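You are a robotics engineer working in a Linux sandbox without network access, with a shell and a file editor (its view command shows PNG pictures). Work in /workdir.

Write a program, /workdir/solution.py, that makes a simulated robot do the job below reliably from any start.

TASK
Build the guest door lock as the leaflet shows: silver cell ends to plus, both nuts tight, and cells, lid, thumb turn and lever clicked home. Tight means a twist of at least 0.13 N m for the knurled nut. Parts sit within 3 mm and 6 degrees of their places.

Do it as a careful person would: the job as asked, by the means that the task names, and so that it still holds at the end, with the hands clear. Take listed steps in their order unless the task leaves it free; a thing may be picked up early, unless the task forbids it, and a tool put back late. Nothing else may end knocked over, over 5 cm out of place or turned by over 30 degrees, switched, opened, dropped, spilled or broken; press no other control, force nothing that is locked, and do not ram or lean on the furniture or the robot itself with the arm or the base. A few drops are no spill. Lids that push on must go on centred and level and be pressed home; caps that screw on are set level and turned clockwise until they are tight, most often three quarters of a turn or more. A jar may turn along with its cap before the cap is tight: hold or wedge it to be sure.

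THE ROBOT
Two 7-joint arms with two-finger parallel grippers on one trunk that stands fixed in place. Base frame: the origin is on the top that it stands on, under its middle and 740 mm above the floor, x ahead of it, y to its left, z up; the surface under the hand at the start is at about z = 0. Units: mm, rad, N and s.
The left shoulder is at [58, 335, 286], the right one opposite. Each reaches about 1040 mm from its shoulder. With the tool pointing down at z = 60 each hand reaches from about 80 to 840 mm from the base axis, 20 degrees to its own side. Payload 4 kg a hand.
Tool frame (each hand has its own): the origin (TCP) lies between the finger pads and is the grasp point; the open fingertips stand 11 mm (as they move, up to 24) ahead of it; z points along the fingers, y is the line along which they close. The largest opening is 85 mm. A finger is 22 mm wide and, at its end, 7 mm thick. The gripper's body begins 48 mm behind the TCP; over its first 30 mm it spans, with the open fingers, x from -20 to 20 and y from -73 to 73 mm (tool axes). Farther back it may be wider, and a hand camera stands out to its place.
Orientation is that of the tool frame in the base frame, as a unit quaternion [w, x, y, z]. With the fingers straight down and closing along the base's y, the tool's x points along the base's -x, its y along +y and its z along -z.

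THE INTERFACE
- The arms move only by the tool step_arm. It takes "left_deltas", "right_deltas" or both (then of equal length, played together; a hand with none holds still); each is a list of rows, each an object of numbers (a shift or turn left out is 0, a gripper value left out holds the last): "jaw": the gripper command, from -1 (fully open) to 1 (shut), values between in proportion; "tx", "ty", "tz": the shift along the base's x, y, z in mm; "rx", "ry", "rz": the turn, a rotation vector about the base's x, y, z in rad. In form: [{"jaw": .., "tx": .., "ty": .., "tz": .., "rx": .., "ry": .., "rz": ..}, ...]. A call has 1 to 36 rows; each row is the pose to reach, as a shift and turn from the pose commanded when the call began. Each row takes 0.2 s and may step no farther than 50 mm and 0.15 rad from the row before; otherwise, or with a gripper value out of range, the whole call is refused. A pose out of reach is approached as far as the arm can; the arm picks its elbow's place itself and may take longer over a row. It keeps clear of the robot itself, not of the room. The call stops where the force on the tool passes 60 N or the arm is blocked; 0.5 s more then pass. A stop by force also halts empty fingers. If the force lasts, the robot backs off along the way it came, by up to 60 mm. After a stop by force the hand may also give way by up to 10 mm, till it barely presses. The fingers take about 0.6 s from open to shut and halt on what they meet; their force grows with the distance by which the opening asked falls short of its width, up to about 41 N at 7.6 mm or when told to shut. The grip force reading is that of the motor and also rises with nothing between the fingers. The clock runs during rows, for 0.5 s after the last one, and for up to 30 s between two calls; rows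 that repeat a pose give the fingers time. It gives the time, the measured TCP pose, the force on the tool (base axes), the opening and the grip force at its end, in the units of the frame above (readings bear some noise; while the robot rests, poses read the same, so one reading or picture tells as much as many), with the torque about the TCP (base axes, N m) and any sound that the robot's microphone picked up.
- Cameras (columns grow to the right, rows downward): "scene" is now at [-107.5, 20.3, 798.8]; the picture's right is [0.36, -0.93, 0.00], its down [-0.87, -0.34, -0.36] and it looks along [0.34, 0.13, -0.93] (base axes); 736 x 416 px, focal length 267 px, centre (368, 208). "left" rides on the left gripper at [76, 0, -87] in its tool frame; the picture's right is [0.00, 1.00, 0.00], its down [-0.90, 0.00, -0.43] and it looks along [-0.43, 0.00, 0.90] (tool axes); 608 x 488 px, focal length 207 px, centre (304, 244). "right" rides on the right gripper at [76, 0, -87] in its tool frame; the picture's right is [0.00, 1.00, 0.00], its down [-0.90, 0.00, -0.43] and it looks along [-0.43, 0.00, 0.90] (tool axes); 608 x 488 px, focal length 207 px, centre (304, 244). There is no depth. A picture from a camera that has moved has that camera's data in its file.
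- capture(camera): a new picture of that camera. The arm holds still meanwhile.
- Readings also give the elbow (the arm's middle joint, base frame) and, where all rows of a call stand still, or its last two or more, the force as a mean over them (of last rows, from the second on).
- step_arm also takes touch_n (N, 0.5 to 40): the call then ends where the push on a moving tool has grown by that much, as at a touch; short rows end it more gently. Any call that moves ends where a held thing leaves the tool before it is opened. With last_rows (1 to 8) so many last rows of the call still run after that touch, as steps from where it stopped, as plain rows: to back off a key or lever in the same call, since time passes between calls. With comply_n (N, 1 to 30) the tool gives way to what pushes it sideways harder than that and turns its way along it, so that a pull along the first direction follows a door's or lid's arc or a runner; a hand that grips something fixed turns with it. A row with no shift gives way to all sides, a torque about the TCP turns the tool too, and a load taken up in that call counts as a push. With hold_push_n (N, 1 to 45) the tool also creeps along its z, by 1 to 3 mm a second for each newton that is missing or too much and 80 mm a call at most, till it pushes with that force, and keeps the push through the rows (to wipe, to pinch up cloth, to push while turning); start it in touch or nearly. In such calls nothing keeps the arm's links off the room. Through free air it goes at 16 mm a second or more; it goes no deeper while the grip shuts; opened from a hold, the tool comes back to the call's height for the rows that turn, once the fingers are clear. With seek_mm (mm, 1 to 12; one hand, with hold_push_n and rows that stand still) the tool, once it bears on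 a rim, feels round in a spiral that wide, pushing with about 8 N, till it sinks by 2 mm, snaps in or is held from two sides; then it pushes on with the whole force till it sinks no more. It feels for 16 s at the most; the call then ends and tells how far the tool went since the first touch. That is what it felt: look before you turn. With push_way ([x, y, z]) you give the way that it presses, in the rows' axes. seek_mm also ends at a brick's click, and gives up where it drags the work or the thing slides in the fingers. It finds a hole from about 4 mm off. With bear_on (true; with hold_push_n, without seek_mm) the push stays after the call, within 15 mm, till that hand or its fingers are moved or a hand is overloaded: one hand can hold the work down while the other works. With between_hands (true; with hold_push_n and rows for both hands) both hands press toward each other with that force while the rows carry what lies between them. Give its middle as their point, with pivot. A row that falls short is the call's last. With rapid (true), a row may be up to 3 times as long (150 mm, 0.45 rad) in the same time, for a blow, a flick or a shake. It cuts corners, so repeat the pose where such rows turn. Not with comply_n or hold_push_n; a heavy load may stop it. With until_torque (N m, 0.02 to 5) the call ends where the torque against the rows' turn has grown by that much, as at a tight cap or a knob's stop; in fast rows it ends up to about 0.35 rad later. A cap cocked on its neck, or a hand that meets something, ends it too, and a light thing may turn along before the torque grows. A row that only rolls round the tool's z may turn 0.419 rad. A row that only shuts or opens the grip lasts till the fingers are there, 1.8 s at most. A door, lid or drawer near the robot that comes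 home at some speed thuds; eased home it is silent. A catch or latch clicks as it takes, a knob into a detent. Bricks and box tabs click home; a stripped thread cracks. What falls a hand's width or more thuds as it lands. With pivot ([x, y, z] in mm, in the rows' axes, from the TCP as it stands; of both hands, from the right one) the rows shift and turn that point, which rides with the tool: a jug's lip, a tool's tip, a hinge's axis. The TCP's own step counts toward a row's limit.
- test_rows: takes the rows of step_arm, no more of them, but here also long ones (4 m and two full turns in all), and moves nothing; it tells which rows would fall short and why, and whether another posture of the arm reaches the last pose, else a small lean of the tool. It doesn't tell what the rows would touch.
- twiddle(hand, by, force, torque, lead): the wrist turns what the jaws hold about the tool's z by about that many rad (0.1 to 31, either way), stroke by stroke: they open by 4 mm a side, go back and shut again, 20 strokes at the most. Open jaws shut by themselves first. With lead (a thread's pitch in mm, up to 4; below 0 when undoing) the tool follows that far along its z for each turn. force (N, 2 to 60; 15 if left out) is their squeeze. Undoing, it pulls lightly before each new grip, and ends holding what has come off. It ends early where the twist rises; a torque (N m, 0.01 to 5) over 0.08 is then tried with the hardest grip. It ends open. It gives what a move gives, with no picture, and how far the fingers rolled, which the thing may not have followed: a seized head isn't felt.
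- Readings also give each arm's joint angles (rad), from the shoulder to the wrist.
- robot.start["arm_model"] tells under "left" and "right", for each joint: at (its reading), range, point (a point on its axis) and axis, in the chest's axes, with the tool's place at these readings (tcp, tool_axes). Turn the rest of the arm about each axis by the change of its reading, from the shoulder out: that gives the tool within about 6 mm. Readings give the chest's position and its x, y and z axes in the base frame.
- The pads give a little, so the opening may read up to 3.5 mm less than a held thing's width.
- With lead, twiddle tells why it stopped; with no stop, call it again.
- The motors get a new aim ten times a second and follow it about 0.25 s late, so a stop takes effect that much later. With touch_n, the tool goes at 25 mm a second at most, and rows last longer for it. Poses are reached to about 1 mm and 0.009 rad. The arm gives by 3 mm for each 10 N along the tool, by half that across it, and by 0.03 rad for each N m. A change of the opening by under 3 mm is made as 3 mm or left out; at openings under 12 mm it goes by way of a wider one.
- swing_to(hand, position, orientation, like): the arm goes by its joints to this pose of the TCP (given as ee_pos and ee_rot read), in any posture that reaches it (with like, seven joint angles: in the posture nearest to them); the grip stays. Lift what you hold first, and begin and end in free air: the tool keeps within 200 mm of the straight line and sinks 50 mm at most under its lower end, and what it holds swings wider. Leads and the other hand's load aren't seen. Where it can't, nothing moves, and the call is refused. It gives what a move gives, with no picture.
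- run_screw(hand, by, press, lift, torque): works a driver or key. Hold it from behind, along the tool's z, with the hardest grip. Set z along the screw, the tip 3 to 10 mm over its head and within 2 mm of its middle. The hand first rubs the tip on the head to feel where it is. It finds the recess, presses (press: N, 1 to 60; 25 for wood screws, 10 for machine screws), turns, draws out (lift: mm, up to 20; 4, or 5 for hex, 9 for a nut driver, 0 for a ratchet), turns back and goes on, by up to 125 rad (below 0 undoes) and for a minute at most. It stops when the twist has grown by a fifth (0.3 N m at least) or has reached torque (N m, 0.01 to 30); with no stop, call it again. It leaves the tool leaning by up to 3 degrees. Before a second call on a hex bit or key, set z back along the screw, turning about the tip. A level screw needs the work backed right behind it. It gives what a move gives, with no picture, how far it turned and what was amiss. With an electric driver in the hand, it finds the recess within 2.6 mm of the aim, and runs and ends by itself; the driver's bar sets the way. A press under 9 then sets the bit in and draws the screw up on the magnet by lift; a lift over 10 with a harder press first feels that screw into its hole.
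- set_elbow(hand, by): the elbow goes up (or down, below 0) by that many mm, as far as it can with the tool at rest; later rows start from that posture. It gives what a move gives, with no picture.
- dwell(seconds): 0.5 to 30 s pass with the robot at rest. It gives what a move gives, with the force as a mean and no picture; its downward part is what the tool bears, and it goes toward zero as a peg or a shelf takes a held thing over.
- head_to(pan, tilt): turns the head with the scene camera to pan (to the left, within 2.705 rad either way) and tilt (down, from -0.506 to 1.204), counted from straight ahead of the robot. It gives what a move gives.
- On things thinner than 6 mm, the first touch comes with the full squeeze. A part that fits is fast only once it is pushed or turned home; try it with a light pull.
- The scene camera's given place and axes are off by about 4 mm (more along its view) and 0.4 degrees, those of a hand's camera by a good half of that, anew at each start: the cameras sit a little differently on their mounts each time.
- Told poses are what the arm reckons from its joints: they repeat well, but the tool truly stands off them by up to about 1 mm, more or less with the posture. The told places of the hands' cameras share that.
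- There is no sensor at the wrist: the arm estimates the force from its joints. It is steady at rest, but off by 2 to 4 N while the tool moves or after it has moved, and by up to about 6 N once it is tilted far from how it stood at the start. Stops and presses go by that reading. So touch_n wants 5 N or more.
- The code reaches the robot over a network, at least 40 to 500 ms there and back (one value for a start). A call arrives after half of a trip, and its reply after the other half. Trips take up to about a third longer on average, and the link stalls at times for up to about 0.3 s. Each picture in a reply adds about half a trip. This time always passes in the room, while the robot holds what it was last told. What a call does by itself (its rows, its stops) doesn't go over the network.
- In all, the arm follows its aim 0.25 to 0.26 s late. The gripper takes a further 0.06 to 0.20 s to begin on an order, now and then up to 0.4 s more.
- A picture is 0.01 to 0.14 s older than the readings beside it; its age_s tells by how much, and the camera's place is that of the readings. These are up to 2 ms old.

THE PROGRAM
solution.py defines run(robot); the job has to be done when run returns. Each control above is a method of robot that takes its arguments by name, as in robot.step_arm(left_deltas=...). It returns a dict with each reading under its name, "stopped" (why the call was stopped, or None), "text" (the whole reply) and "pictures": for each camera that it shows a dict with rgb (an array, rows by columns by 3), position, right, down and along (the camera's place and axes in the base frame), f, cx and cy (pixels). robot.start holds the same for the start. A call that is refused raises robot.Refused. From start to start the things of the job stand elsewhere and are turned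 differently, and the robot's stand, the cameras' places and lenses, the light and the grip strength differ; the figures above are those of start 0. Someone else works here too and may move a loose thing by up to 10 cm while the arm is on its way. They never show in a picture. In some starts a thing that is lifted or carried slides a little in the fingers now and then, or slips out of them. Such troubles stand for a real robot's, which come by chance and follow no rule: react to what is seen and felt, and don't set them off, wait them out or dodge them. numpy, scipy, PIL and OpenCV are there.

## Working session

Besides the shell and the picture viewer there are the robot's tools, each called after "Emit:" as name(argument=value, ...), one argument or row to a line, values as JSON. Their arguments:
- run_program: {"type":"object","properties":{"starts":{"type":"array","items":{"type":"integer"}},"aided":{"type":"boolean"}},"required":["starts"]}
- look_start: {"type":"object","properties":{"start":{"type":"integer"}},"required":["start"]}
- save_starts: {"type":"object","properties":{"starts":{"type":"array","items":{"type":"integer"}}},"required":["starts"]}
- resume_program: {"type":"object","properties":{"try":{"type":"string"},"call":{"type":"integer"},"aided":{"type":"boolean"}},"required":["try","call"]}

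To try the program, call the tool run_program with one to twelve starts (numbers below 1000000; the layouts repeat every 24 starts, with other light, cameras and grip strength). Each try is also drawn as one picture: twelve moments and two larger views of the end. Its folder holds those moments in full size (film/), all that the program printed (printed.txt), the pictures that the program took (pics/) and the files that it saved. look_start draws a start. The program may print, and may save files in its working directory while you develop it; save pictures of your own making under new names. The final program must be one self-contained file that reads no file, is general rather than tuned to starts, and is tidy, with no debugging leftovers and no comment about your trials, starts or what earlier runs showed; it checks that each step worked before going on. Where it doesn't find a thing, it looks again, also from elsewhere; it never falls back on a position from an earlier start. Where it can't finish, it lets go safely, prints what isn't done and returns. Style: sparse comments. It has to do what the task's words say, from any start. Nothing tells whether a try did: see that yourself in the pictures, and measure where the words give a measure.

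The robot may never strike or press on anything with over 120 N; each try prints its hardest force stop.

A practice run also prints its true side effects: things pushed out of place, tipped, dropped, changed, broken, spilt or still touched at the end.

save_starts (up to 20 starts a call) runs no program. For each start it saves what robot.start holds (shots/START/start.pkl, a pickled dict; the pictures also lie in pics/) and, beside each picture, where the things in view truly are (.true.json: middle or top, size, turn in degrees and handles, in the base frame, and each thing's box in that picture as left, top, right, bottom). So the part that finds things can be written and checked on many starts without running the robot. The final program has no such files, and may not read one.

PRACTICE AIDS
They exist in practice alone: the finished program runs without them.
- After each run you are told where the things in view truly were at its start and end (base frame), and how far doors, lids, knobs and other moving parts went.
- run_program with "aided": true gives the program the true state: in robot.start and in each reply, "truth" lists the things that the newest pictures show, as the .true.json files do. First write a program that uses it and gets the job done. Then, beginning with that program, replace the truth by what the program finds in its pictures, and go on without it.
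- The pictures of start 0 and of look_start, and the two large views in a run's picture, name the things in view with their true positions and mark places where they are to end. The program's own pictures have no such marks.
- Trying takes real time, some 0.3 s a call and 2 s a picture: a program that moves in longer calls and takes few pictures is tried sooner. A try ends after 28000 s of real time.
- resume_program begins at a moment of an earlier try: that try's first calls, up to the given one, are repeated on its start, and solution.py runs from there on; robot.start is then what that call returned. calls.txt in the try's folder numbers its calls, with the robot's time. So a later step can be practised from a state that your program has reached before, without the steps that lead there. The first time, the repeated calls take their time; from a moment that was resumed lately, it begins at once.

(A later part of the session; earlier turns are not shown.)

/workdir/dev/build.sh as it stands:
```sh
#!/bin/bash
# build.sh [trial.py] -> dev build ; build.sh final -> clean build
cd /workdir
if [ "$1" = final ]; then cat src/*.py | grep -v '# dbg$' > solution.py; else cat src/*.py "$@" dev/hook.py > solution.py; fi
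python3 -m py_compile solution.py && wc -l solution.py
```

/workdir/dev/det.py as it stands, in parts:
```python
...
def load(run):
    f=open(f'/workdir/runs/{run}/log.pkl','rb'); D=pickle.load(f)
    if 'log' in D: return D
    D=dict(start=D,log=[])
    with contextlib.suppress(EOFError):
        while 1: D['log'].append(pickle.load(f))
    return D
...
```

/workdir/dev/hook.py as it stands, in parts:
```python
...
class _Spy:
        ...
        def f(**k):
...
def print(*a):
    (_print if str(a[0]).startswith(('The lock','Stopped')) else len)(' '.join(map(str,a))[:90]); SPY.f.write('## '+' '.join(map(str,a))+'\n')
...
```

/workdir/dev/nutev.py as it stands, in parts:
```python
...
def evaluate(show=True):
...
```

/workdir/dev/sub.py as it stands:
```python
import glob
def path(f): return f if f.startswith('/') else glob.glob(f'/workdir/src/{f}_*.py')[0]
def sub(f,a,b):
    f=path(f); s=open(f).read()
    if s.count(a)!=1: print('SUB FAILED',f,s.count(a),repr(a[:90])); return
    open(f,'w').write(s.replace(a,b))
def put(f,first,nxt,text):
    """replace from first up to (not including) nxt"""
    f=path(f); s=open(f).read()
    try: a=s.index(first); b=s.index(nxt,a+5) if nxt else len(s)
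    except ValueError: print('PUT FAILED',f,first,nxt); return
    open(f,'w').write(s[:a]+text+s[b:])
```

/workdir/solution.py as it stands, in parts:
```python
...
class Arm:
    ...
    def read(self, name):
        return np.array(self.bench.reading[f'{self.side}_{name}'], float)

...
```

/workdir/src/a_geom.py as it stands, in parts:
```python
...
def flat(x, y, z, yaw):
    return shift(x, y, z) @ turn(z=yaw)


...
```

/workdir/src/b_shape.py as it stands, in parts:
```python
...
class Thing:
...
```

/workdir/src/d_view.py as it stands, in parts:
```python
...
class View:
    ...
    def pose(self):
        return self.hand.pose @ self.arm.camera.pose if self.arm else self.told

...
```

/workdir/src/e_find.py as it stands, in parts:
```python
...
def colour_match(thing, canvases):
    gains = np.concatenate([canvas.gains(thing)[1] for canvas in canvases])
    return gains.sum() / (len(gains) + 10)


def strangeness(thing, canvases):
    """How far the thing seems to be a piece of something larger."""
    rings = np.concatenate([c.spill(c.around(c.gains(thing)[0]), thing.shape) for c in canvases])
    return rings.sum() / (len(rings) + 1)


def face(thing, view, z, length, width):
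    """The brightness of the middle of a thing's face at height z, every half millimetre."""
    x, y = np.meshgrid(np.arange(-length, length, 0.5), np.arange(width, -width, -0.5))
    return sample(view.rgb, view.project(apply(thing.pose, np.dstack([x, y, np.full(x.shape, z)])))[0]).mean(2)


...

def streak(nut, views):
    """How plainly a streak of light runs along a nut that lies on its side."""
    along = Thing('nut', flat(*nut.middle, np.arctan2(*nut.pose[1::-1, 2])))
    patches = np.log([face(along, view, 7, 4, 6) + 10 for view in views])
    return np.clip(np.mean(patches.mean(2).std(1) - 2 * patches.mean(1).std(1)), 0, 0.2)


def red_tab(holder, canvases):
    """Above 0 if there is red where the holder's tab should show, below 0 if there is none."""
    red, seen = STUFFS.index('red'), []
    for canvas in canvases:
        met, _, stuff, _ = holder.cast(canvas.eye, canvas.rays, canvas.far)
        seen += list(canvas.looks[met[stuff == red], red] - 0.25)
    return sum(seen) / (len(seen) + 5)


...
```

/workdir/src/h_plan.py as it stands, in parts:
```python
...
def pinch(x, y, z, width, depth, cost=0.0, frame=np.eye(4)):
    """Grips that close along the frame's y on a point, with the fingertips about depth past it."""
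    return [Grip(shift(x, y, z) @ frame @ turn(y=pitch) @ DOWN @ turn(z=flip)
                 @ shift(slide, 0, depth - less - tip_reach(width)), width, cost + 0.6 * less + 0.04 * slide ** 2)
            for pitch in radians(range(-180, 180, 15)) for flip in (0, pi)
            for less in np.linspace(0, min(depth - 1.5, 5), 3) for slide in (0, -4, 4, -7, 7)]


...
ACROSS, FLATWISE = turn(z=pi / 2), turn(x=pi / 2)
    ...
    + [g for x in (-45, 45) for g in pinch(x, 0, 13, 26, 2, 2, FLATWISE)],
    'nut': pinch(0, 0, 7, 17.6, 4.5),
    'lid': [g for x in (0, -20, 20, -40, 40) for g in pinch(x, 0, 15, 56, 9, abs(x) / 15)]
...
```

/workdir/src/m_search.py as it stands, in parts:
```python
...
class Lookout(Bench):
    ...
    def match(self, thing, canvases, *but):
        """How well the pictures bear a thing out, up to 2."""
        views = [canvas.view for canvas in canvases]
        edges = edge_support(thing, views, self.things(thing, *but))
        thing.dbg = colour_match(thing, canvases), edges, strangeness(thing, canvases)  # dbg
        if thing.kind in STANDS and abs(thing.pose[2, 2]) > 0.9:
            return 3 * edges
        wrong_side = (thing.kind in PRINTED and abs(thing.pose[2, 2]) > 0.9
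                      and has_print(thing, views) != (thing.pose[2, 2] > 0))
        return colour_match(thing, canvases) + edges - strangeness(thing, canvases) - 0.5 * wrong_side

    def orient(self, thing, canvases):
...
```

View /tmp/m.png

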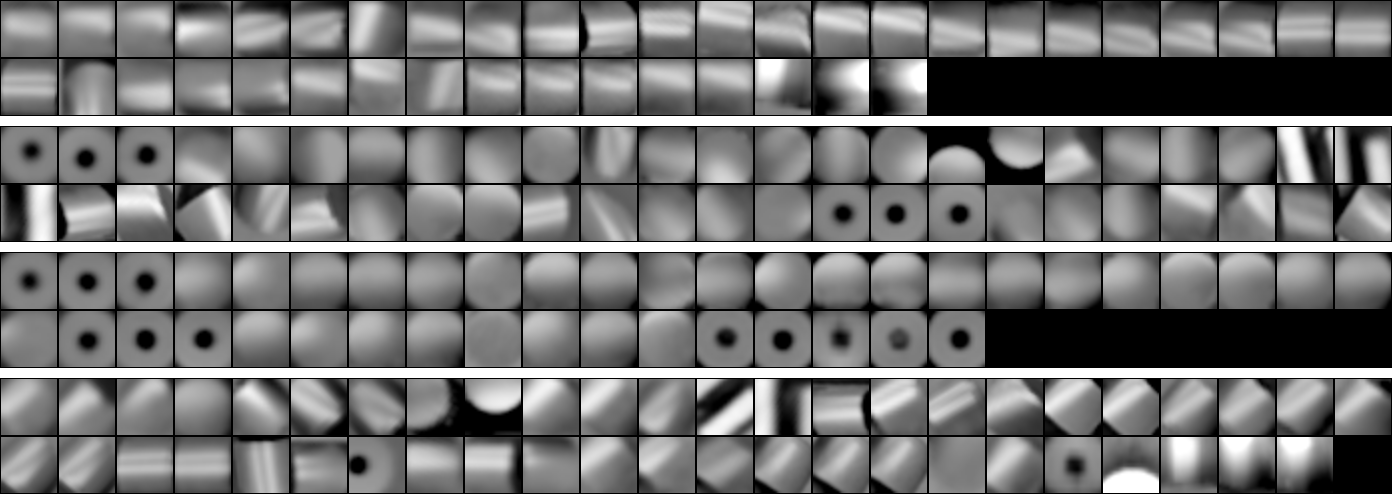

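```bash
cd /workdir/dev; export OMP_NUM_THREADS=1; ./p <<'EOF'
R,Cs=pickle.load(open('/tmp/nutf.pkl','rb'))
def score(fn):
    out={}
    for F,c in zip(R,Cs):
        g=max([f['q']+fn(f) for f in F if f['good']],default=-1); n=max([f['q']+fn(f) for f in F if not f['good'] and not(f['d']>18 and f['q']>1.3)],default=-1)
        o=out.setdefault(c[1],[0,0,0,0,0]); o[0]+=g>n; o[1]+=g>.7; o[2]+=np.clip(g-n,-.1,.1)/3; o[3]+=max([f['q']+fn(f) for f in F if f['d']>18 and f['q']<1.3],default=-1)>.6
    return {k:[round(float(x),2) for x in v[:4]] for k,v in out.items()}
print(score(lambda f:0))
def bends(P,w):
    # second differences at 2 mm
    a=P[:,w:-w,w:-w]; 
    return a[:,4:-4,8:]+a[:,4:-4,:-8]-2*a[:,4:-4,4:-4], a[:,8:,4:-4]+a[:,:-8,4:-4]-2*a[:,4:-4,4:-4]
for w in (2,4):
  for name,k,cap in (('med',3,.3),('med',6,.3),('med',6,.2),('mean',3,.3),('mean',2,.2)):
    ag=np.median if name=='med' else np.mean
    def fn(f):
        al,ac=[ag(np.abs(x)) for x in bends(f['P'],w)]
        if f['side']: return np.clip(k*(ac-al)-0.05,-cap,cap)
        return 0
    print(w,name,k,cap,score(fn))
    def fn(f):
        al,ac=[ag(np.abs(x)) for x in bends(f['P'],w)]
        if f['side']: return .08-np.clip(k*(al),0,cap)
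        return 0 if f['tilt']>90 else .08-np.clip(k*(al+ac),0,cap)
    print('   pen',score(fn))
EOF
```

```text
{'pair': [25.0, 26.0, 0.62, 2.0], 'four': [29.0, 28.0, 0.82, 1.0], 'one': [17.0, 23.0, 0.26, 2.0]}
2 med 3 0.3 {'pair': [28.0, 27.0, 0.82, 2.0], 'four': [30.0, 30.0, 0.96, 2.0], 'one': [18.0, 23.0, 0.31, 3.0]}
   pen {'pair': [25.0, 27.0, 0.66, 1.0], 'four': [29.0, 27.0, 0.93, 1.0], 'one': [20.0, 23.0, 0.36, 3.0]}
2 med 6 0.3 {'pair': [26.0, 27.0, 0.7, 3.0], 'four': [30.0, 30.0, 0.95, 2.0], 'one': [16.0, 23.0, 0.2, 3.0]}
   pen {'pair': [24.0, 26.0, 0.5, 1.0], 'four': [29.0, 27.0, 0.83, 1.0], 'one': [17.0, 23.0, 0.27, 2.0]}
2 med 6 0.2 {'pair': [26.0, 27.0, 0.73, 2.0], 'four': [30.0, 30.0, 0.95, 1.0], 'one': [17.0, 23.0, 0.27, 3.0]}
   pen {'pair': [26.0, 26.0, 0.69, 1.0], 'four': [29.0, 27.0, 0.86, 1.0], 'one': [17.0, 23.0, 0.22, 2.0]}
2 mean 3 0.3 {'pair': [28.0, 27.0, 0.82, 2.0], 'four': [30.0, 30.0, 0.97, 2.0], 'one': [19.0, 23.0, 0.35, 3.0]}
   pen {'pair': [25.0, 26.0, 0.61, 1.0], 'four': [29.0, 27.0, 0.92, 1.0], 'one': [20.0, 23.0, 0.41, 1.0]}
2 mean 2 0.2 {'pair': [28.0, 27.0, 0.83, 2.0], 'four': [30.0, 30.0, 0.95, 1.0], 'one': [18.0, 23.0, 0.37, 3.0]}
   pen {'pair': [27.0, 27.0, 0.69, 1.0], 'four': [30.0, 27.0, 0.93, 1.0], 'one': [21.0, 23.0, 0.4, 3.0]}
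4 med 3 0.3 {'pair': [28.0, 27.0, 0.81, 2.0], 'four': [30.0, 30.0, 0.94, 2.0], 'one': [19.0, 23.0, 0.33, 3.0]}
   pen {'pair': [24.0, 27.0, 0.63, 1.0], 'four': [29.0, 27.0, 0.92, 1.0], 'one': [19.0, 23.0, 0.37, 3.0]}
4 med 6 0.3 {'pair': [26.0, 27.0, 0.62, 3.0], 'four': [30.0, 30.0, 0.9, 2.0], 'one': [17.0, 23.0, 0.23, 3.0]}
   pen {'pair': [24.0, 27.0, 0.5, 1.0], 'four': [29.0, 27.0, 0.85, 1.0], 'one': [17.0, 23.0, 0.25, 1.0]}
4 med 6 0.2 {'pair': [26.0, 27.0, 0.68, 2.0], 'four': [30.0, 30.0, 0.92, 1.0], 'one': [18.0, 23.0, 0.31, 3.0]}
   pen {'pair': [26.0, 27.0, 0.69, 1.0], 'four': [29.0, 27.0, 0.85, 1.0], 'one': [16.0, 23.0, 0.21, 2.0]}
4 mean 3 0.3 {'pair': [28.0, 27.0, 0.79, 2.0], 'four': [30.0, 30.0, 0.96, 2.0], 'one': [19.0, 23.0, 0.38, 3.0]}
   pen {'pair': [25.0, 27.0, 0.61, 1.0], 'four': [29.0, 27.0, 0.92, 1.0], 'one': [19.0, 23.0, 0.41, 2.0]}
4 mean 2 0.2 {'pair': [28.0, 27.0, 0.83, 2.0], 'four': [30.0, 30.0, 0.94, 1.0], 'one': [19.0, 23.0, 0.4, 3.0]}
   pen {'pair': [27.0, 27.0, 0.69, 1.0], 'four': [30.0, 27.0, 0.93, 1.0], 'one': [21.0, 23.0, 0.42, 3.0]}
```

```bash
cd /workdir/dev; export OMP_NUM_THREADS=1; ./p <<'EOF'
from sub import *
put('e','def streak(','def red_tab(','''def streaks(nut, views):
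    """How plainly streaks of light run along a nut that lies on its side."""
    frame = Thing('nut', flat(*nut.middle, np.arctan2(*nut.pose[1::-1, 2])))
    patches = np.log([face(frame, view, 7, 6.5, 6.5)[::4, ::4] + 10 for view in views])
    across, along = (np.abs(np.diff(patches, 2, axis)).mean() for axis in (1, 2))
    return np.clip(2 * (across - along) - 0.05, -0.2, 0.2)


''')
sub('m','''        return colour_match(thing, canvases) + edges - strangeness(thing, canvases) - 0.5 * wrong_side
''','''        if thing.kind == 'nut' and abs(thing.pose[2, 2]) < 0.5:
            edges += streaks(thing, views)
        return colour_match(thing, canvases) + edges - strangeness(thing, canvases) - 0.5 * wrong_side
''')
sub('h',"""    'nut': pinch(0, 0, 7, 17.6, 4.5),""","""    'nut': pinch(0, 0, 7, 17.6, 4.5) + pinch(0, 0, 6.6, 13.6, 4.5, 2, FLATWISE),""")
EOF
./p <<'EOF'
from nutev import *
R=evaluate(); pickle.dump(R,open('/tmp/R2.pkl','wb'))
EOF
cat conf.py | head -40; cat t5.py
```

```text
10 240 four [245.0, -46.0, 68.0] 0 good 1.20 near 0.90 far 1.44
20 241 one [337.0, -121.0, 68.0] 0 good 1.14 near 1.15 far 0.31
21 241 one [337.0, -121.0, 68.0] 0 good 1.06 near 1.17 far -1.00
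28 242 pair [295.0, -404.0, 86.0] 91 good 0.79 near 0.50 far 0.82
29 242 four [295.0, -404.0, 86.0] 91 good -1.00 near -1.00 far 0.51
30 242 pair [295.0, -404.0, 86.0] 91 good -1.00 near -1.00 far 0.83
31 242 four [295.0, -404.0, 86.0] 91 good 0.67 near 0.52 far 0.29
49 244 one [198.0, -65.0, 69.0] 90 good -1.00 near 0.51 far 0.17
59 244 one [400.0, -62.0, 8.0] 90 good 0.94 near 0.95 far -1.00
64 245 one [443.0, -338.0, 8.0] 90 good 0.95 near 1.08 far 0.36
68 245 one [263.0, -163.0, 95.0] 90 good -1.00 near -1.00 far 0.74
74 245 one [527.0, -38.0, 8.0] 90 good -1.00 near -1.00 far -1.00
75 245 one [527.0, -38.0, 8.0] 90 good -1.00 near -1.00 far -1.00
81 245 one [286.0, -118.0, 68.0] 180 good 1.07 near 1.15 far 0.81
82 245 one [286.0, -118.0, 68.0] 180 good -1.00 near 0.98 far 0.79
85 247 pair [178.0, -47.0, 8.0] 91 good 0.41 near 0.52 far 0.27
86 247 pair [178.0, -47.0, 8.0] 91 good 0.50 near 0.49 far 0.20
pair 30 right 27 >0.7 27 far>0.5 2 margin 0.153
four 31 right 29 >0.7 29 far>0.5 2 margin 0.182
one 28 right 18 >0.7 23 far>0.5 3 margin 0.078
226 s
from det import *
from det import _D
import re,sys,glob,lib
out=[]
lib.trace=lambda *a:out.append(a)
for run in sys.argv[2:]:
    L=open(f'/workdir/runs/{run}/trace.txt').read().split('\n'); caps=[]; kind=None
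    for l in L:
        m=re.match(r'\d+ capture \w+ #(\d+)',l)
        if m: caps.append(int(m[1]))
        if l.startswith('##   confirm'):
            b,v=state(run,caps[-1]); step=STEPS[len(b.fitted)]
            part=min([t for t in b.loose if t.kind==step.kind],key=lambda t:norm(t.middle[:2]-v.hand.pose[:2,3]))
            base=b.base_of(part) or part; first=base.pose; c=base.middle; b.forget(base); C=b.canvases([v])
            m=b.examine(base,C)
            print(run[-3:],caps[-1],base.kind.replace(' ','_'),'%.2f %.1f %.2f'%(m,norm(base.middle-c),angle_between(first,base.pose)))
    _D.clear()

def upset(job, kind, rng, over):
    part=job.hunt(kind)[0]
    angle=rng.choice([1.0,1.5,2.15,2.15])
    for _ in range(3):
        source=Station(job,part,part.pose,(14,7))
        want=max(0,angle-1.35)
        G=[g for g in GRIPS[kind] if g.cost<3.1 and source.least(g)<99 and source.least(g)>7*(want-0.1)**2*(want>0.1)-1e-6]
        ways=best_ways(job.arms,G,source,count=30) or best_ways(job.arms,GRIPS[kind],source,count=30)
        opts=[]
        spots=job.free_spots(part)
        for c,(w,) in ways[:12]:
            for _ in range(40):
                xy=apply(job.door.pose,(rng.uniform(-150,150),rng.uniform(-35,35),0))[:2] if over else spots[rng.integers(6)]
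                for ph in np.linspace(-1.35,1.35,19):
                    held=turn(y=ph)@DOWN@inv(w.grip.tool)
                    rot=np.arccos(np.clip(held[2,:3]@w.part[2,:3],-1,1))
                    opts.append((abs(rot-angle)+0.01*rng.random()+0.01*c,w,xy,ph,rng.uniform(-pi,pi)))
        H=job.relief(part); pick=None
        for _,w,xy,ph,yaw in sorted(opts,key=lambda o:o[0])[:1500]:
            tool=flat(0,0,0,yaw)@turn(y=ph)@DOWN
            tool=shift(*xy-apply(tool@inv(w.grip.tool),part.shape.middle)[:2],0)@tool
            P=apply(tool,np.vstack([gripper(85.).skin,apply(inv(w.grip.tool),part.shape.skin)]))
            low=apply(tool@inv(w.grip.tool),part.shape.skin)[:,2].min()
            tool=raised(tool,max((maximum_filter(H,5)[cells_of(P)]-P[:,2]).max()+10,-low+rng.uniform(20,60)))
            if tool[2,3]<230 and w.arm.posture(aloft(tool),tool)[1]<4 and job.crowding(tool,85,part)<1: pick=w,tool; break
        if not pick: trace('UPSET none'); return
        w,tool=pick
        if job.approach(part,w): job.grasp(part,w); break
    else: return
    job.carry(w.arm,tool)
    w.arm.load=None; w.arm.rows([w.arm.tool]*6,85)
    trace('UPSET',kind,'over' if over else '','rot %.2f'%np.arccos(np.clip(part.pose[2,:3]@w.part[2,:3],-1,1)),part.middle)
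    unstopped(w.arm.move(raised(w.arm.tool,40)))
    job.look_for(part)

class Ready(BaseException): pass
def trial(robot):
    globals()['CAP']=2300
    job = Job(robot); globals()['JOB']=job
    rng=np.random.default_rng(int(robot.start['pictures']['scene']['rgb'].sum()))
    res=[]
    job.survey()
    for k in (4,5,6,9): job.do(STEPS[k])
    nuts=sorted(job.hunt('nut'),key=lambda t:abs(norm(t.middle[:2])-400))
    for t in nuts[1:]: job.loose.remove(t); job.fitted.append(t)
    plan=job.plan
    def my(step):
        part,how,ways=plan(step)
        if how=='direct' and part.middle[2]<30: raise Ready(SPY.off(part))
        return part,how,ways
    job.plan=my
    for n in range(4):
        if SPY.last['time']>1500: break
        t0=SPY.last['time']
        try:
            job.bad_tools=[]
            try: upset(job,'nut',rng,n%2==1)
            except Trouble as e: trace('UPSET trouble',e); job.recover(getattr(e,'part',None))
            job.do(STEPS[11]); res.append('fitted'); break
        except Ready as e: trace('READY',e); res.append('%s/%.0f'%(str(e).split('tilt')[-1].split()[:1],SPY.last['time']-t0))
        except Trouble as e: trace('FAIL',e); res.append('FAIL'); break
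    _print(*res)
    job.stand_clear()
```

```bash
cd /workdir; dev/build.sh; python3 -c "import ast;ast.parse(open('solution.py').read())"; grep -c . solution.py; df -h /workdir | tail -1
```

```text
2226 solution.py
1911
/dev/vda        252G   17G   65G  20% /
```

Emit:
run_program(
  starts=[264,265,266,267,268,269,270,271,272,273,274,275],
)

```text
start 264: the program ran to its end; ended at 2161 s after 669 calls; force stops 0; side effects: none; picture: runs/029_start264/film.png
truly, at the start (base frame, mm): spring cassette middle [413.0, 304.0, 7.0], turned 92.0 degrees; lock circuit board middle [112.0, 153.0, 7.0], turned 43.0 degrees; square spindle middle [477.0, 405.0, 41.0], turned -93.0 degrees; brass tailpiece middle [474.0, 355.0, 34.0], turned -93.0 degrees; cell holder middle [216.0, 415.0, 7.0], turned 88.0 degrees; lock cover middle [484.0, 9.0, 13.0], turned 59.0 degrees; lock cell middle [279.0, 596.0, 7.0], turned 92.0 degrees; lock cell middle [381.0, 404.0, 7.0], turned -149.0 degrees; lock cell middle [147.0, 290.0, 7.0], turned 30.0 degrees; lock cell middle [231.0, 278.0, 7.0], turned -139.0 degrees; knurled nut middle [274.0, -149.0, 7.0], turned 15.0 degrees; knurled nut middle [596.0, -234.0, 7.0], turned 86.0 degrees; battery lid middle [308.0, -367.0, 13.0], turned -104.0 degrees; thumb turn middle [370.0, -205.0, 11.0], turned 7.0 degrees; door lever middle [115.0, -152.0, 11.0], turned -108.0 degrees; cell rest middle [340.0, 485.0, 5.0], turned -90.0 degrees
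truly, at the end (base frame, mm): lock cover middle [295.0, 113.0, 74.0], turned -90.0 degrees; knurled nut middle [295.0, 34.0, 94.0], turned 118.0 degrees; knurled nut middle [295.0, 190.0, 94.0], turned 122.0 degrees; battery lid middle [295.0, -42.0, 74.0], turned -90.0 degrees; thumb turn middle [295.0, 108.0, 98.0], turned 90.0 degrees; door lever middle [346.0, 152.0, 110.0], turned -90.0 degrees
The lock is built.
real 3099 s, cpu 522 s, 292 MB

start 265: the program ran to its end; ended at 2188 s after 691 calls; force stops 0; side effects: none; picture: runs/029_start265/film.png
truly, at the start (base frame, mm): spring cassette middle [523.0, 439.0, 7.0], turned 115.0 degrees; lock circuit board middle [365.0, 254.0, 7.0], turned -96.0 degrees; square spindle middle [499.0, 260.0, 41.0], turned -70.0 degrees; brass tailpiece middle [516.0, 213.0, 34.0], turned -70.0 degrees; cell holder middle [244.0, 294.0, 7.0], turned 29.0 degrees; lock cover middle [385.0, -369.0, 13.0], turned 69.0 degrees; lock cell middle [335.0, 475.0, 7.0], turned -3.0 degrees; lock cell middle [322.0, 152.0, 7.0], turned 18.0 degrees; lock cell middle [366.0, 331.0, 7.0], turned 101.0 degrees; knurled nut middle [133.0, -299.0, 7.0], turned 158.0 degrees; knurled nut middle [358.0, -540.0, 7.0], turned 118.0 degrees; battery lid middle [258.0, -543.0, 13.0], turned 111.0 degrees; thumb turn middle [421.0, -187.0, 11.0], turned 164.0 degrees; door lever middle [497.0, 37.0, 11.0], turned 71.0 degrees; cell rest middle [333.0, 433.0, 5.0], turned -109.0 degrees; oil can middle [710.0, 450.0, 93.0], turned -70.0 degrees
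truly, at the end (base frame, mm): square spindle middle [295.0, 52.0, 80.0], turned -90.0 degrees; lock cover middle [295.0, 13.0, 74.0], turned -90.0 degrees; knurled nut middle [295.0, -66.0, 94.0], turned -150.0 degrees; knurled nut middle [295.0, 90.0, 94.0], turned -177.0 degrees; battery lid middle [295.0, -142.0, 74.0], turned -90.0 degrees; thumb turn middle [295.0, 8.0, 98.0], turned -90.0 degrees; door lever middle [346.0, 52.0, 110.0], turned -90.0 degrees
The lock is built.
real 3012 s, cpu 335 s, 292 MB

start 266: the program ran to its end; ended at 1580 s after 468 calls; force stops 0; side effects: none; picture: runs/029_start266/film.png
truly, at the start (base frame, mm): spring cassette middle [101.0, 26.0, 7.0], turned 34.0 degrees; lock circuit board middle [422.0, -364.0, 7.0], turned 130.0 degrees; square spindle middle [475.0, -25.0, 41.0], turned -73.0 degrees; brass tailpiece middle [490.0, -72.0, 34.0], turned -73.0 degrees; cell holder middle [250.0, -129.0, 7.0], turned 4.0 degrees; lock cover middle [359.0, -614.0, 13.0], turned -10.0 degrees; lock cell middle [518.0, 77.0, 7.0], turned -29.0 degrees; lock cell middle [479.0, -271.0, 7.0], turned 60.0 degrees; lock cell middle [387.0, -45.0, 7.0], turned -69.0 degrees; lock cell middle [466.0, 142.0, 7.0], turned -60.0 degrees; knurled nut middle [578.0, -660.0, 7.0], turned 123.0 degrees; knurled nut middle [263.0, -702.0, 7.0], turned 75.0 degrees; battery lid middle [221.0, -834.0, 13.0], turned 142.0 degrees; thumb turn middle [434.0, -719.0, 11.0], turned 86.0 degrees; door lever middle [121.0, -537.0, 11.0], turned -73.0 degrees; lever rest middle [495.0, -600.0, 20.0], turned 180.0 degrees
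truly, at the end (base frame, mm): lock cover middle [295.0, -286.0, 74.0], turned -90.0 degrees; knurled nut middle [295.0, -210.0, 94.0], turned -45.0 degrees; knurled nut middle [295.0, -366.0, 94.0], turned -123.0 degrees; battery lid middle [295.0, -442.0, 74.0], turned -90.0 degrees; thumb turn middle [295.0, -292.0, 98.0], turned 90.0 degrees; door lever middle [346.0, -249.0, 110.0], turned -91.0 degrees
The lock is built.
real 2132 s, cpu 167 s, 291 MB

start 267: the program ran to its end; ended at 1862 s after 564 calls; force stops 0; side effects: none; picture: runs/029_start267/film.png
truly, at the start (base frame, mm): spring cassette middle [240.0, 318.0, 7.0], turned -74.0 degrees; lock circuit board middle [483.0, 406.0, 7.0], turned 127.0 degrees; square spindle middle [492.0, 289.0, 41.0], turned -83.0 degrees; brass tailpiece middle [499.0, 239.0, 34.0], turned -83.0 degrees; cell holder middle [180.0, 50.0, 7.0], turned -55.0 degrees; lock cover middle [492.0, -5.0, 13.0], turned 85.0 degrees; lock cell middle [359.0, 177.0, 7.0], turned 162.0 degrees; lock cell middle [227.0, 448.0, 7.0], turned -34.0 degrees; lock cell middle [293.0, 210.0, 7.0], turned -121.0 degrees; lock cell middle [423.0, 204.0, 7.0], turned -79.0 degrees; knurled nut middle [430.0, -553.0, 7.0], turned 45.0 degrees; battery lid middle [118.0, -173.0, 13.0], turned 116.0 degrees; thumb turn middle [384.0, -497.0, 11.0], turned -145.0 degrees; door lever middle [412.0, -292.0, 18.0], turned 107.0 degrees; spindle block middle [499.0, 239.0, 13.0], turned -83.0 degrees; cell rest middle [340.0, 385.0, 5.0], turned -90.0 degrees
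truly, at the end (base frame, mm): lock cover middle [295.0, 13.0, 74.0], turned -90.0 degrees; knurled nut middle [295.0, 90.0, 94.0], turned 115.0 degrees; knurled nut middle [295.0, -66.0, 94.0], turned 41.0 degrees; battery lid middle [295.0, -142.0, 74.0], turned -90.0 degrees; thumb turn middle [295.0, 8.0, 98.0], turned -90.0 degrees; door lever middle [346.0, 51.0, 110.0], turned -91.0 degrees
The lock is built.
real 2769 s, cpu 292 s, 313 MB

start 268: the program ran to its end; ended at 2029 s after 611 calls; force stops 0; side effects: none; picture: runs/029_start268/film.png
truly, at the start (base frame, mm): spring cassette middle [366.0, 36.0, 7.0], turned 160.0 degrees; lock circuit board middle [234.0, 216.0, 7.0], turned -11.0 degrees; square spindle middle [416.0, 288.0, 41.0], turned -88.0 degrees; brass tailpiece middle [418.0, 238.0, 34.0], turned -88.0 degrees; cell holder middle [251.0, 308.0, 7.0], turned 178.0 degrees; lock cover middle [310.0, -232.0, 13.0], turned 0.0 degrees; lock cell middle [505.0, 471.0, 7.0], turned 67.0 degrees; lock cell middle [340.0, 250.0, 7.0], turned 87.0 degrees; lock cell middle [155.0, 392.0, 7.0], turned -142.0 degrees; lock cell middle [233.0, 482.0, 16.0], turned 52.0 degrees; knurled nut middle [359.0, -287.0, 7.0], turned -101.0 degrees; knurled nut middle [184.0, -408.0, 7.0], turned 83.0 degrees; battery lid middle [264.0, -369.0, 13.0], turned -114.0 degrees; thumb turn middle [320.0, -484.0, 11.0], turned -37.0 degrees; door lever middle [457.0, -298.0, 18.0], turned -170.0 degrees; leaflet middle [615.0, 72.0, 133.0], turned -103.0 degrees
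truly, at the end (base frame, mm): lock cover middle [245.0, 64.0, 74.0], turned -90.0 degrees; knurled nut middle [245.0, 140.0, 94.0], turned -7.0 degrees; knurled nut middle [245.0, -16.0, 94.0], turned 46.0 degrees; battery lid middle [245.0, -92.0, 74.0], turned -90.0 degrees; thumb turn middle [245.0, 58.0, 98.0], turned 92.0 degrees; door lever middle [296.0, 102.0, 110.0], turned -90.0 degrees
The lock is built.
real 2859 s, cpu 331 s, 344 MB

start 269: the program ran to its end; ended at 2503 s after 708 calls; force stops 0; side effects: none; picture: runs/029_start269/film.png
truly, at the start (base frame, mm): spring cassette middle [312.0, 87.0, 7.0], turned -97.0 degrees; lock circuit board middle [399.0, -124.0, 7.0], turned 106.0 degrees; square spindle middle [401.0, 188.0, 41.0], turned -84.0 degrees; brass tailpiece middle [407.0, 139.0, 34.0], turned -84.0 degrees; cell holder middle [53.0, 176.0, 7.0], turned -85.0 degrees; lock cover middle [299.0, -471.0, 13.0], turned 0.0 degrees; lock cell middle [303.0, 221.0, 16.0], turned 132.0 degrees; lock cell middle [473.0, 295.0, 7.0], turned 165.0 degrees; lock cell middle [166.0, 222.0, 7.0], turned 9.0 degrees; lock cell middle [381.0, 321.0, 7.0], turned -70.0 degrees; knurled nut middle [552.0, -526.0, 7.0], turned 116.0 degrees; knurled nut middle [357.0, -339.0, 7.0], turned 47.0 degrees; battery lid middle [227.0, -598.0, 13.0], turned -5.0 degrees; thumb turn middle [415.0, -602.0, 11.0], turned 111.0 degrees; door lever middle [470.0, -237.0, 11.0], turned -58.0 degrees; spindle block middle [407.0, 139.0, 13.0], turned -84.0 degrees
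truly, at the end (base frame, mm): lock cover middle [245.0, -136.0, 74.0], turned -90.0 degrees; knurled nut middle [245.0, -60.0, 94.0], turned -24.0 degrees; knurled nut middle [245.0, -216.0, 94.0], turned 152.0 degrees; battery lid middle [245.0, -292.0, 74.0], turned -90.0 degrees; thumb turn middle [245.0, -142.0, 98.0], turned -90.0 degrees; door lever middle [296.0, -98.0, 110.0], turned -90.0 degrees
The lock is built.
real 3708 s, cpu 526 s, 339 MB

start 270: the program ran to its end; ended at 1588 s after 509 calls; force stops 0; side effects: none; picture: runs/029_start270/film.png
truly, at the start (base frame, mm): spring cassette middle [483.0, 171.0, 7.0], turned 175.0 degrees; lock circuit board middle [206.0, 188.0, 7.0], turned -110.0 degrees; square spindle middle [529.0, 101.0, 41.0], turned -86.0 degrees; brass tailpiece middle [533.0, 51.0, 34.0], turned -86.0 degrees; cell holder middle [421.0, -187.0, 7.0], turned -14.0 degrees; lock cover middle [292.0, -473.0, 13.0], turned 5.0 degrees; lock cell middle [323.0, -42.0, 7.0], turned -21.0 degrees; lock cell middle [345.0, 195.0, 7.0], turned -11.0 degrees; lock cell middle [333.0, 59.0, 7.0], turned 48.0 degrees; lock cell middle [119.0, 103.0, 7.0], turned -121.0 degrees; knurled nut middle [552.0, -570.0, 7.0], turned 179.0 degrees; knurled nut middle [392.0, -730.0, 7.0], turned 86.0 degrees; battery lid middle [192.0, -704.0, 13.0], turned 29.0 degrees; thumb turn middle [103.0, -463.0, 11.0], turned 6.0 degrees; door lever middle [519.0, -426.0, 16.0], turned -54.0 degrees; spindle block middle [533.0, 51.0, 13.0], turned -86.0 degrees
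truly, at the end (base frame, mm): lock cover middle [295.0, -187.0, 74.0], turned -90.0 degrees; knurled nut middle [295.0, -266.0, 94.0], turned -2.0 degrees; knurled nut middle [295.0, -110.0, 94.0], turned -57.0 degrees; battery lid middle [295.0, -342.0, 74.0], turned -90.0 degrees; thumb turn middle [295.0, -192.0, 98.0], turned 91.0 degrees; door lever middle [346.0, -148.0, 110.0], turned -90.0 degrees
The lock is built.
real 2449 s, cpu 284 s, 344 MB

start 271: the program ran to its end; ended at 1379 s after 500 calls; force stops 0; side effects: none; picture: runs/029_start271/film.png
truly, at the start (base frame, mm): spring cassette middle [238.0, 256.0, 7.0], turned -148.0 degrees; lock circuit board middle [437.0, 79.0, 7.0], turned 108.0 degrees; square spindle middle [408.0, 252.0, 41.0], turned -76.0 degrees; brass tailpiece middle [420.0, 203.0, 34.0], turned -76.0 degrees; cell holder middle [272.0, 152.0, 7.0], turned 52.0 degrees; lock cover middle [297.0, -342.0, 13.0], turned -6.0 degrees; lock cell middle [307.0, 269.0, 7.0], turned -83.0 degrees; lock cell middle [112.0, 121.0, 7.0], turned 169.0 degrees; lock cell middle [311.0, 421.0, 7.0], turned -117.0 degrees; lock cell middle [238.0, 425.0, 7.0], turned 135.0 degrees; knurled nut middle [559.0, -538.0, 7.0], turned 38.0 degrees; knurled nut middle [23.0, -141.0, 7.0], turned -174.0 degrees; battery lid middle [287.0, -471.0, 13.0], turned 16.0 degrees; door lever middle [352.0, -86.0, 11.0], turned -118.0 degrees; leaflet middle [638.0, -85.0, 133.0], turned -94.0 degrees; oil can middle [660.0, 400.0, 93.0], turned -70.0 degrees
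truly, at the end (base frame, mm): brass tailpiece middle [245.0, -42.0, 73.0], turned -90.0 degrees; cell holder middle [245.0, -190.0, 72.0], turned -90.0 degrees; lock cover middle [245.0, -36.0, 74.0], turned -90.0 degrees; lock cell middle [257.0, -166.0, 76.0], turned -90.0 degrees; lock cell middle [257.0, -221.0, 76.0], turned -90.0 degrees; lock cell middle [234.0, -166.0, 76.0], turned -90.0 degrees; lock cell middle [234.0, -221.0, 76.0], turned -89.0 degrees; knurled nut middle [245.0, 40.0, 94.0], turned -168.0 degrees; battery lid middle [287.0, -471.0, 13.0], turned 16.0 degrees; thumb turn middle [281.0, -617.0, 11.0], turned -147.0 degrees; door lever middle [352.0, -86.0, 11.0], turned -118.0 degrees
Stopped: the nut is not to be found. Not fitted: nut, lid, thumb turn, lever
real 1719 s, cpu 176 s, 278 MB

start 272: the program ran to its end; ended at 1546 s after 557 calls; force stops 0; side effects: none; picture: runs/029_start272/film.png
truly, at the start (base frame, mm): spring cassette middle [407.0, -234.0, 7.0], turned 34.0 degrees; lock circuit board middle [443.0, -96.0, 7.0], turned 102.0 degrees; square spindle middle [318.0, 65.0, 41.0], turned -96.0 degrees; brass tailpiece middle [313.0, 15.0, 34.0], turned -96.0 degrees; cell holder middle [199.0, 60.0, 7.0], turned 11.0 degrees; lock cover middle [268.0, -524.0, 13.0], turned -3.0 degrees; lock cell middle [70.0, -160.0, 7.0], turned 101.0 degrees; lock cell middle [338.0, 241.0, 7.0], turned 153.0 degrees; lock cell middle [445.0, 128.0, 7.0], turned 47.0 degrees; lock cell middle [170.0, 230.0, 7.0], turned -84.0 degrees; knurled nut middle [37.0, -425.0, 7.0], turned 174.0 degrees; knurled nut middle [402.0, -451.0, 7.0], turned 85.0 degrees; battery lid middle [62.0, -659.0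, 13.0], turned -117.0 degrees; thumb turn middle [161.0, -763.0, 11.0], turned 127.0 degrees; door lever middle [389.0, -733.0, 11.0], turned 146.0 degrees; lever rest middle [445.0, -550.0, 20.0], turned 180.0 degrees
truly, at the end (base frame, mm): spring cassette middle [245.0, -198.0, 72.0], turned 90.0 degrees; lock circuit board middle [244.0, -280.0, 76.0], turned -90.0 degrees; square spindle middle [245.0, -198.0, 80.0], turned -90.0 degrees; brass tailpiece middle [245.0, -242.0, 73.0], turned -90.0 degrees; cell holder middle [245.0, -390.0, 72.0], turned -90.0 degrees; lock cover middle [380.0, -393.0, 48.0], turned -18.0 degrees; lock cell middle [234.0, -421.0, 76.0], turned -91.0 degrees; lock cell middle [257.0, -420.0, 76.0], turned -90.0 degrees; lock cell middle [234.0, -366.0, 76.0], turned -90.0 degrees; lock cell middle [257.0, -366.0, 76.0], turned -89.0 degrees; knurled nut middle [37.0, -425.0, 7.0], turned 174.0 degrees; knurled nut middle [402.0, -451.0, 7.0], turned 85.0 degrees; battery lid middle [62.0, -659.0, 13.0], turned -117.0 degrees; thumb turn middle [161.0, -763.0, 11.0], turned 127.0 degrees; door lever middle [389.0, -733.0, 11.0], turned 146.0 degrees
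Stopped: the cover is not to be found. Not fitted: cover, nut, nut, lid, thumb turn, lever
real 2219 s, cpu 384 s, 358 MB

start 273: the program ran to its end; ended at 1776 s after 576 calls; force stops 0; side effects: none; picture: runs/029_start273/film.png
truly, at the start (base frame, mm): spring cassette middle [291.0, 102.0, 7.0], turned -91.0 degrees; lock circuit board middle [363.0, 106.0, 7.0], turned -89.0 degrees; square spindle middle [445.0, 203.0, 41.0], turned -92.0 degrees; brass tailpiece middle [443.0, 153.0, 34.0], turned -92.0 degrees; cell holder middle [163.0, 208.0, 7.0], turned -131.0 degrees; lock cover middle [299.0, -450.0, 13.0], turned 8.0 degrees; lock cell middle [355.0, 174.0, 7.0], turned -64.0 degrees; lock cell middle [513.0, 364.0, 7.0], turned 111.0 degrees; lock cell middle [461.0, 309.0, 7.0], turned 72.0 degrees; lock cell middle [552.0, 317.0, 7.0], turned 86.0 degrees; knurled nut middle [250.0, -534.0, 7.0], turned 75.0 degrees; battery lid middle [111.0, -173.0, 13.0], turned -89.0 degrees; thumb turn middle [479.0, -654.0, 11.0], turned 41.0 degrees; door lever middle [424.0, -103.0, 11.0], turned -115.0 degrees; leaflet middle [669.0, -24.0, 133.0], turned -98.0 degrees; cell rest middle [340.0, 285.0, 5.0], turned -90.0 degrees
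truly, at the end (base frame, mm): spring cassette middle [295.0, -48.0, 72.0], turned -90.0 degrees; square spindle middle [295.0, -48.0, 80.0], turned -90.0 degrees; lock cover middle [295.0, -87.0, 74.0], turned -90.0 degrees; knurled nut middle [295.0, -166.0, 94.0], turned 61.0 degrees; knurled nut middle [295.0, -10.0, 94.0], turned 166.0 degrees; battery lid middle [295.0, -242.0, 74.0], turned -90.0 degrees; thumb turn middle [295.0, -92.0, 98.0], turned 90.0 degrees; door lever middle [346.0, -48.0, 110.0], turned -90.0 degrees
The lock is built.
real 2596 s, cpu 294 s, 315 MB

start 274: the program ran to its end; ended at 1416 s after 471 calls; force stops 0; side effects: none; picture: runs/029_start274/film.png
truly, at the start (base frame, mm): spring cassette middle [541.0, -222.0, 7.0], turned -151.0 degrees; lock circuit board middle [488.0, -329.0, 7.0], turned 44.0 degrees; square spindle middle [454.0, 4.0, 41.0], turned -80.0 degrees; brass tailpiece middle [463.0, -45.0, 34.0], turned -80.0 degrees; cell holder middle [347.0, -31.0, 7.0], turned 24.0 degrees; lock cover middle [401.0, -650.0, 13.0], turned -119.0 degrees; lock cell middle [170.0, -103.0, 7.0], turned -2.0 degrees; lock cell middle [394.0, -132.0, 7.0], turned -62.0 degrees; lock cell middle [510.0, 90.0, 7.0], turned 1.0 degrees; lock cell middle [95.0, 88.0, 7.0], turned 20.0 degrees; knurled nut middle [283.0, -651.0, 7.0], turned -109.0 degrees; knurled nut middle [422.0, -498.0, 7.0], turned -44.0 degrees; battery lid middle [144.0, -584.0, 13.0], turned -50.0 degrees; thumb turn middle [280.0, -837.0, 11.0], turned 9.0 degrees; door lever middle [588.0, -609.0, 17.0], turned -43.0 degrees; spindle block middle [463.0, -45.0, 13.0], turned -80.0 degrees
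truly, at the end (base frame, mm): lock cover middle [295.0, -287.0, 74.0], turned -90.0 degrees; knurled nut middle [295.0, -366.0, 94.0], turned 132.0 degrees; knurled nut middle [295.0, -210.0, 94.0], turned -2.0 degrees; battery lid middle [295.0, -442.0, 74.0], turned -90.0 degrees; thumb turn middle [295.0, -292.0, 98.0], turned 90.0 degrees; door lever middle [346.0, -248.0, 110.0], turned -90.0 degrees
The lock is built.
real 2031 s, cpu 174 s, 346 MB

start 275: the program ran to its end; ended at 1481 s after 488 calls; force stops 0; side effects: none; picture: runs/029_start275/film.png
truly, at the start (base frame, mm): spring cassette middle [296.0, 24.0, 7.0], turned 135.0 degrees; lock circuit board middle [499.0, -158.0, 7.0], turned -52.0 degrees; square spindle middle [485.0, 93.0, 41.0], turned -95.0 degrees; brass tailpiece middle [481.0, 43.0, 34.0], turned -95.0 degrees; cell holder middle [520.0, 266.0, 7.0], turned -72.0 degrees; lock cover middle [288.0, -500.0, 13.0], turned -22.0 degrees; lock cell middle [278.0, 141.0, 16.0], turned -164.0 degrees; lock cell middle [398.0, 71.0, 7.0], turned -38.0 degrees; lock cell middle [154.0, -63.0, 7.0], turned -86.0 degrees; lock cell middle [408.0, -178.0, 7.0], turned -18.0 degrees; knurled nut middle [260.0, -753.0, 7.0], turned 128.0 degrees; knurled nut middle [428.0, -722.0, 7.0], turned 0.0 degrees; battery lid middle [101.0, -620.0, 13.0], turned -162.0 degrees; thumb turn middle [461.0, -652.0, 11.0], turned 45.0 degrees; door lever middle [316.0, -646.0, 11.0], turned -91.0 degrees; spindle block middle [481.0, 43.0, 13.0], turned -95.0 degrees
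truly, at the end (base frame, mm): lock cover middle [295.0, -186.0, 74.0], turned -90.0 degrees; knurled nut middle [295.0, -110.0, 94.0], turned 91.0 degrees; knurled nut middle [295.0, -266.0, 94.0], turned -142.0 degrees; battery lid middle [295.0, -342.0, 74.0], turned -90.0 degrees; thumb turn middle [295.0, -192.0, 98.0], turned 90.0 degrees; door lever middle [346.0, -149.0, 110.0], turned -91.0 degrees
The lock is built.
real 1914 s, cpu 177 s, 292 MB
```

```bash
cd /workdir; for s in 264 265 266 267 268 269 270 271 272 273 274 275; do echo "== $s"; grep '^##' runs/029_start$s/trace.txt | grep -E '^## (cassette|board|spindle|tailpiece|holder|cell|cover|nut|lid|thumb turn|lever): |missing|detour|drag|handover|again|gone|look all' | cut -c1-150; done
```

```text
== 264
## missing ['nut'] weak []
## cassette: it slipped out
## cell: it slipped out
## look all over nut
## plan nut detour left 36.2 lean 0.00 0.00 27.6 [341.76 -92.3   88.54] [162.5  -20.7   29.21] 
## plan nut detour left 42.8 lean 0.26 0.26 20.6 [ 280.48 -159.66   28.94] [175.24 -24.3   29.61] 
## nut: it is not where it was
## plan nut detour left 36.2 lean 0.00 0.00 27.6 [341.83 -93.17  88.54] [162.5  -20.7   29.21] 
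## plan nut drag left 20.0 lean 0.00 0.00 0 [ 277.74 -157.88   41.26] [ 275.15 -202.81   41.26] 
## plan nut detour left 13.1 lean 0.52 0.52 24.6 [347.81 -98.8   87.8 ] [457.53 -22.47  28.83] 
## plan nut detour left 36.2 lean 0.00 0.00 27.6 [341.77 -93.14  88.54] [162.5  -20.7   29.21] 
## plan nut drag left 20.0 lean 0.00 0.00 0 [ 278.07 -158.3    41.26] [ 280.51 -203.24   41.26] 
## plan nut detour left 13.2 lean 0.26 0.79 24.6 [348.63 -99.02  87.8 ] [447.5  -17.62  27.28] 
## plan lever handover left 7.6 lean 0.03 0.26 26.5 [ 119.11 -194.85   27.38] [318.56 150.92 141.71] 
## lever: it does not sit in the fingers as it should
## plan lever handover right 6.5 lean 0.03 0.26 26.5 [459.99 120.46  27.06] [318.56 150.92 141.71] 
== 265
## missing [] weak []
## plan cell detour left 7.0 lean 0.52 0.26 28 [154.47 447.12  28.09] [162.5    7.57  36.23] 
## plan cell detour left 12.0 lean 0.00 0.00 65.5 [320.36 158.36  22.84] [335.66 233.46  23.61] 
## plan nut detour left 12.0 lean 0.52 0.26 31.6 [ 140.83 -299.14   28.98] [162.5  -29.96  32.75] 
## nut: it is not at its seat
## look all over nut
## look all over nut
## look all over nut
## plan lever handover left 6.5 lean 0.03 0.26 26.5 [494.26  79.92  27.14] [317.93  51.17 141.52] 
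== 266
## missing [] weak []
## lid: it slipped out
## plan lever handover right 7.3 lean 0.03 0.26 26.5 [ 147.15 -570.4    27.06] [ 318.23 -248.8   142.15] 
== 267
## missing [] weak []
## plan cell detour left 6.2 lean 0.00 0.00 64 [359.4  176.22  23.43] [356.04 228.96  23.9 ] 
## plan nut detour right 5.9 lean 0.26 0.26 31.6 [ 170.75 -496.79   27.83] [ 223.56 -571.44   28.58] 
## nut: it slipped out
## plan nut detour right 10.1 lean 0.52 0.52 31.6 [ 245.97 -561.62   27.85] [ 208.31 -662.5    28.83] 
## plan lever detour right 17.4 lean 0.79 0.52 39.6 [ 413.11 -240.73   27.24] [ 437.25 -515.29   28.26] 
## plan lever handover right 7.4 lean 0.03 0.26 26.5 [ 339.88 -535.16   27.06] [318.25  50.91 142.26] 
== 268
## missing [] weak [('nut', 0.89)]
## cell: the fingers missed it
## cell: it slipped out
## plan cell detour left 9.2 lean 0.52 0.26 28 [163.04 399.57  28.46] [402.5  -28.39  36.96] 
## cell: it slipped out
## cover: it slipped out
## plan cover handover left 9.5 lean 0.00 0.00 70 [ 329.02 -263.83   21.96] [245.62  86.94  86.34] 
## plan nut detour right 9.0 lean 0.52 0.26 31.6 [ 187.9  -408.78   27.82] [ 248.36 -551.64   30.62] 
## plan lever handover right 7.7 lean 0.05 0.26 26.5 [ 489.93 -274.16   35.92] [269.1  100.21 142.12] 
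== 269
## missing [] weak []
## plan holder detour right 6.2 lean 0.00 0.00 58 [ 54.57 172.83  26.87] [293.89  76.11  27.71] 
## holder: it slipped out
##   again
##   again
## holder: it does not go in
## holder: it slipped out
## look all over holder
## holder: it has slid too far in the fingers
## plan cell detour right 5.9 lean 0.00 0.00 28 [165.14 220.66  28.36] [431.04 -31.04  28.97] 
## nut: it slipped out
## plan lever detour right 18.9 lean 0.26 1.05 39.6 [ 439.28 -197.15   27.87] [ 336.57 -543.79   24.37] 
## plan lever handover right 8.4 lean 0.03 0.26 26.5 [ 231.99 -521.76   27.06] [268.87 -98.91 142.  ] 
== 270
## missing [] weak []
## holder: it has slid too far in the fingers
## plan cell detour right 10.9 lean 0.26 0.26 64 [324.86 -33.9   24.2 ] [ 482.35 -104.74   25.2 ] 
## plan lever handover right 8.1 lean 0.03 0.26 26.5 [ 552.09 -449.7    27.67] [ 318.33 -148.72  141.74] 
## plan lever handover right 8.8 lean 0.03 0.26 26.5 [ 550.59 -447.87   27.67] [ 318.33 -148.72  141.74] 
## plan lever handover right 9.1 lean 0.03 0.26 19.5 [ 548.29 -444.69   27.93] [ 318.33 -148.72  141.74] 
== 271
## missing [] weak []
## cell: it slipped out
## nut: it slipped out
## look all over nut
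## look all over nut
## look all over nut
== 272
## missing [] weak []
## board: it is not at its seat
## cell: it slipped out
## plan cell detour left 8.9 lean 0.00 0.00 28 [  70.56 -161.19   28.46] [186.04 -23.96  28.97] 
## plan cover detour right 12.4 lean 0.00 0.00 70 [ 335.24 -528.3    25.75] [ 422.5  -215.15   26.36] 
## cover: it slipped out
## look all over cover
## look all over cover
## look all over cover
== 273
## missing [] weak []
## holder: it does not sit right
## cell: the fingers missed it
## cell: it slipped out
## plan nut detour right 12.7 lean 0.79 0.26 31.6 [  44.7  -430.39   26.16] [ 153.12 -606.88   31.96] 
## nut: it slipped out
## plan lever handover left 8.7 lean 0.03 0.26 26.5 [ 426.36 -135.72   27.43] [314.63 -48.83 140.59] 
== 274
## missing ['prop'] weak []
## nut: it slipped out
## plan lever handover right 7.2 lean 0.04 0.26 26.5 [ 623.71 -632.01   33.66] [ 318.68 -249.12  141.96] 
== 275
## missing [] weak []
## cell: the fingers missed it
## plan lever detour right 34.4 lean 0.03 0.00 26.5 [ 330.96 -640.65   29.07] [187.75  25.94  30.78] 
## plan lever handover right 6.6 lean 0.03 0.26 26.5 [233.29  25.94  27.56] [ 318.37 -149.04  142.06] 
```

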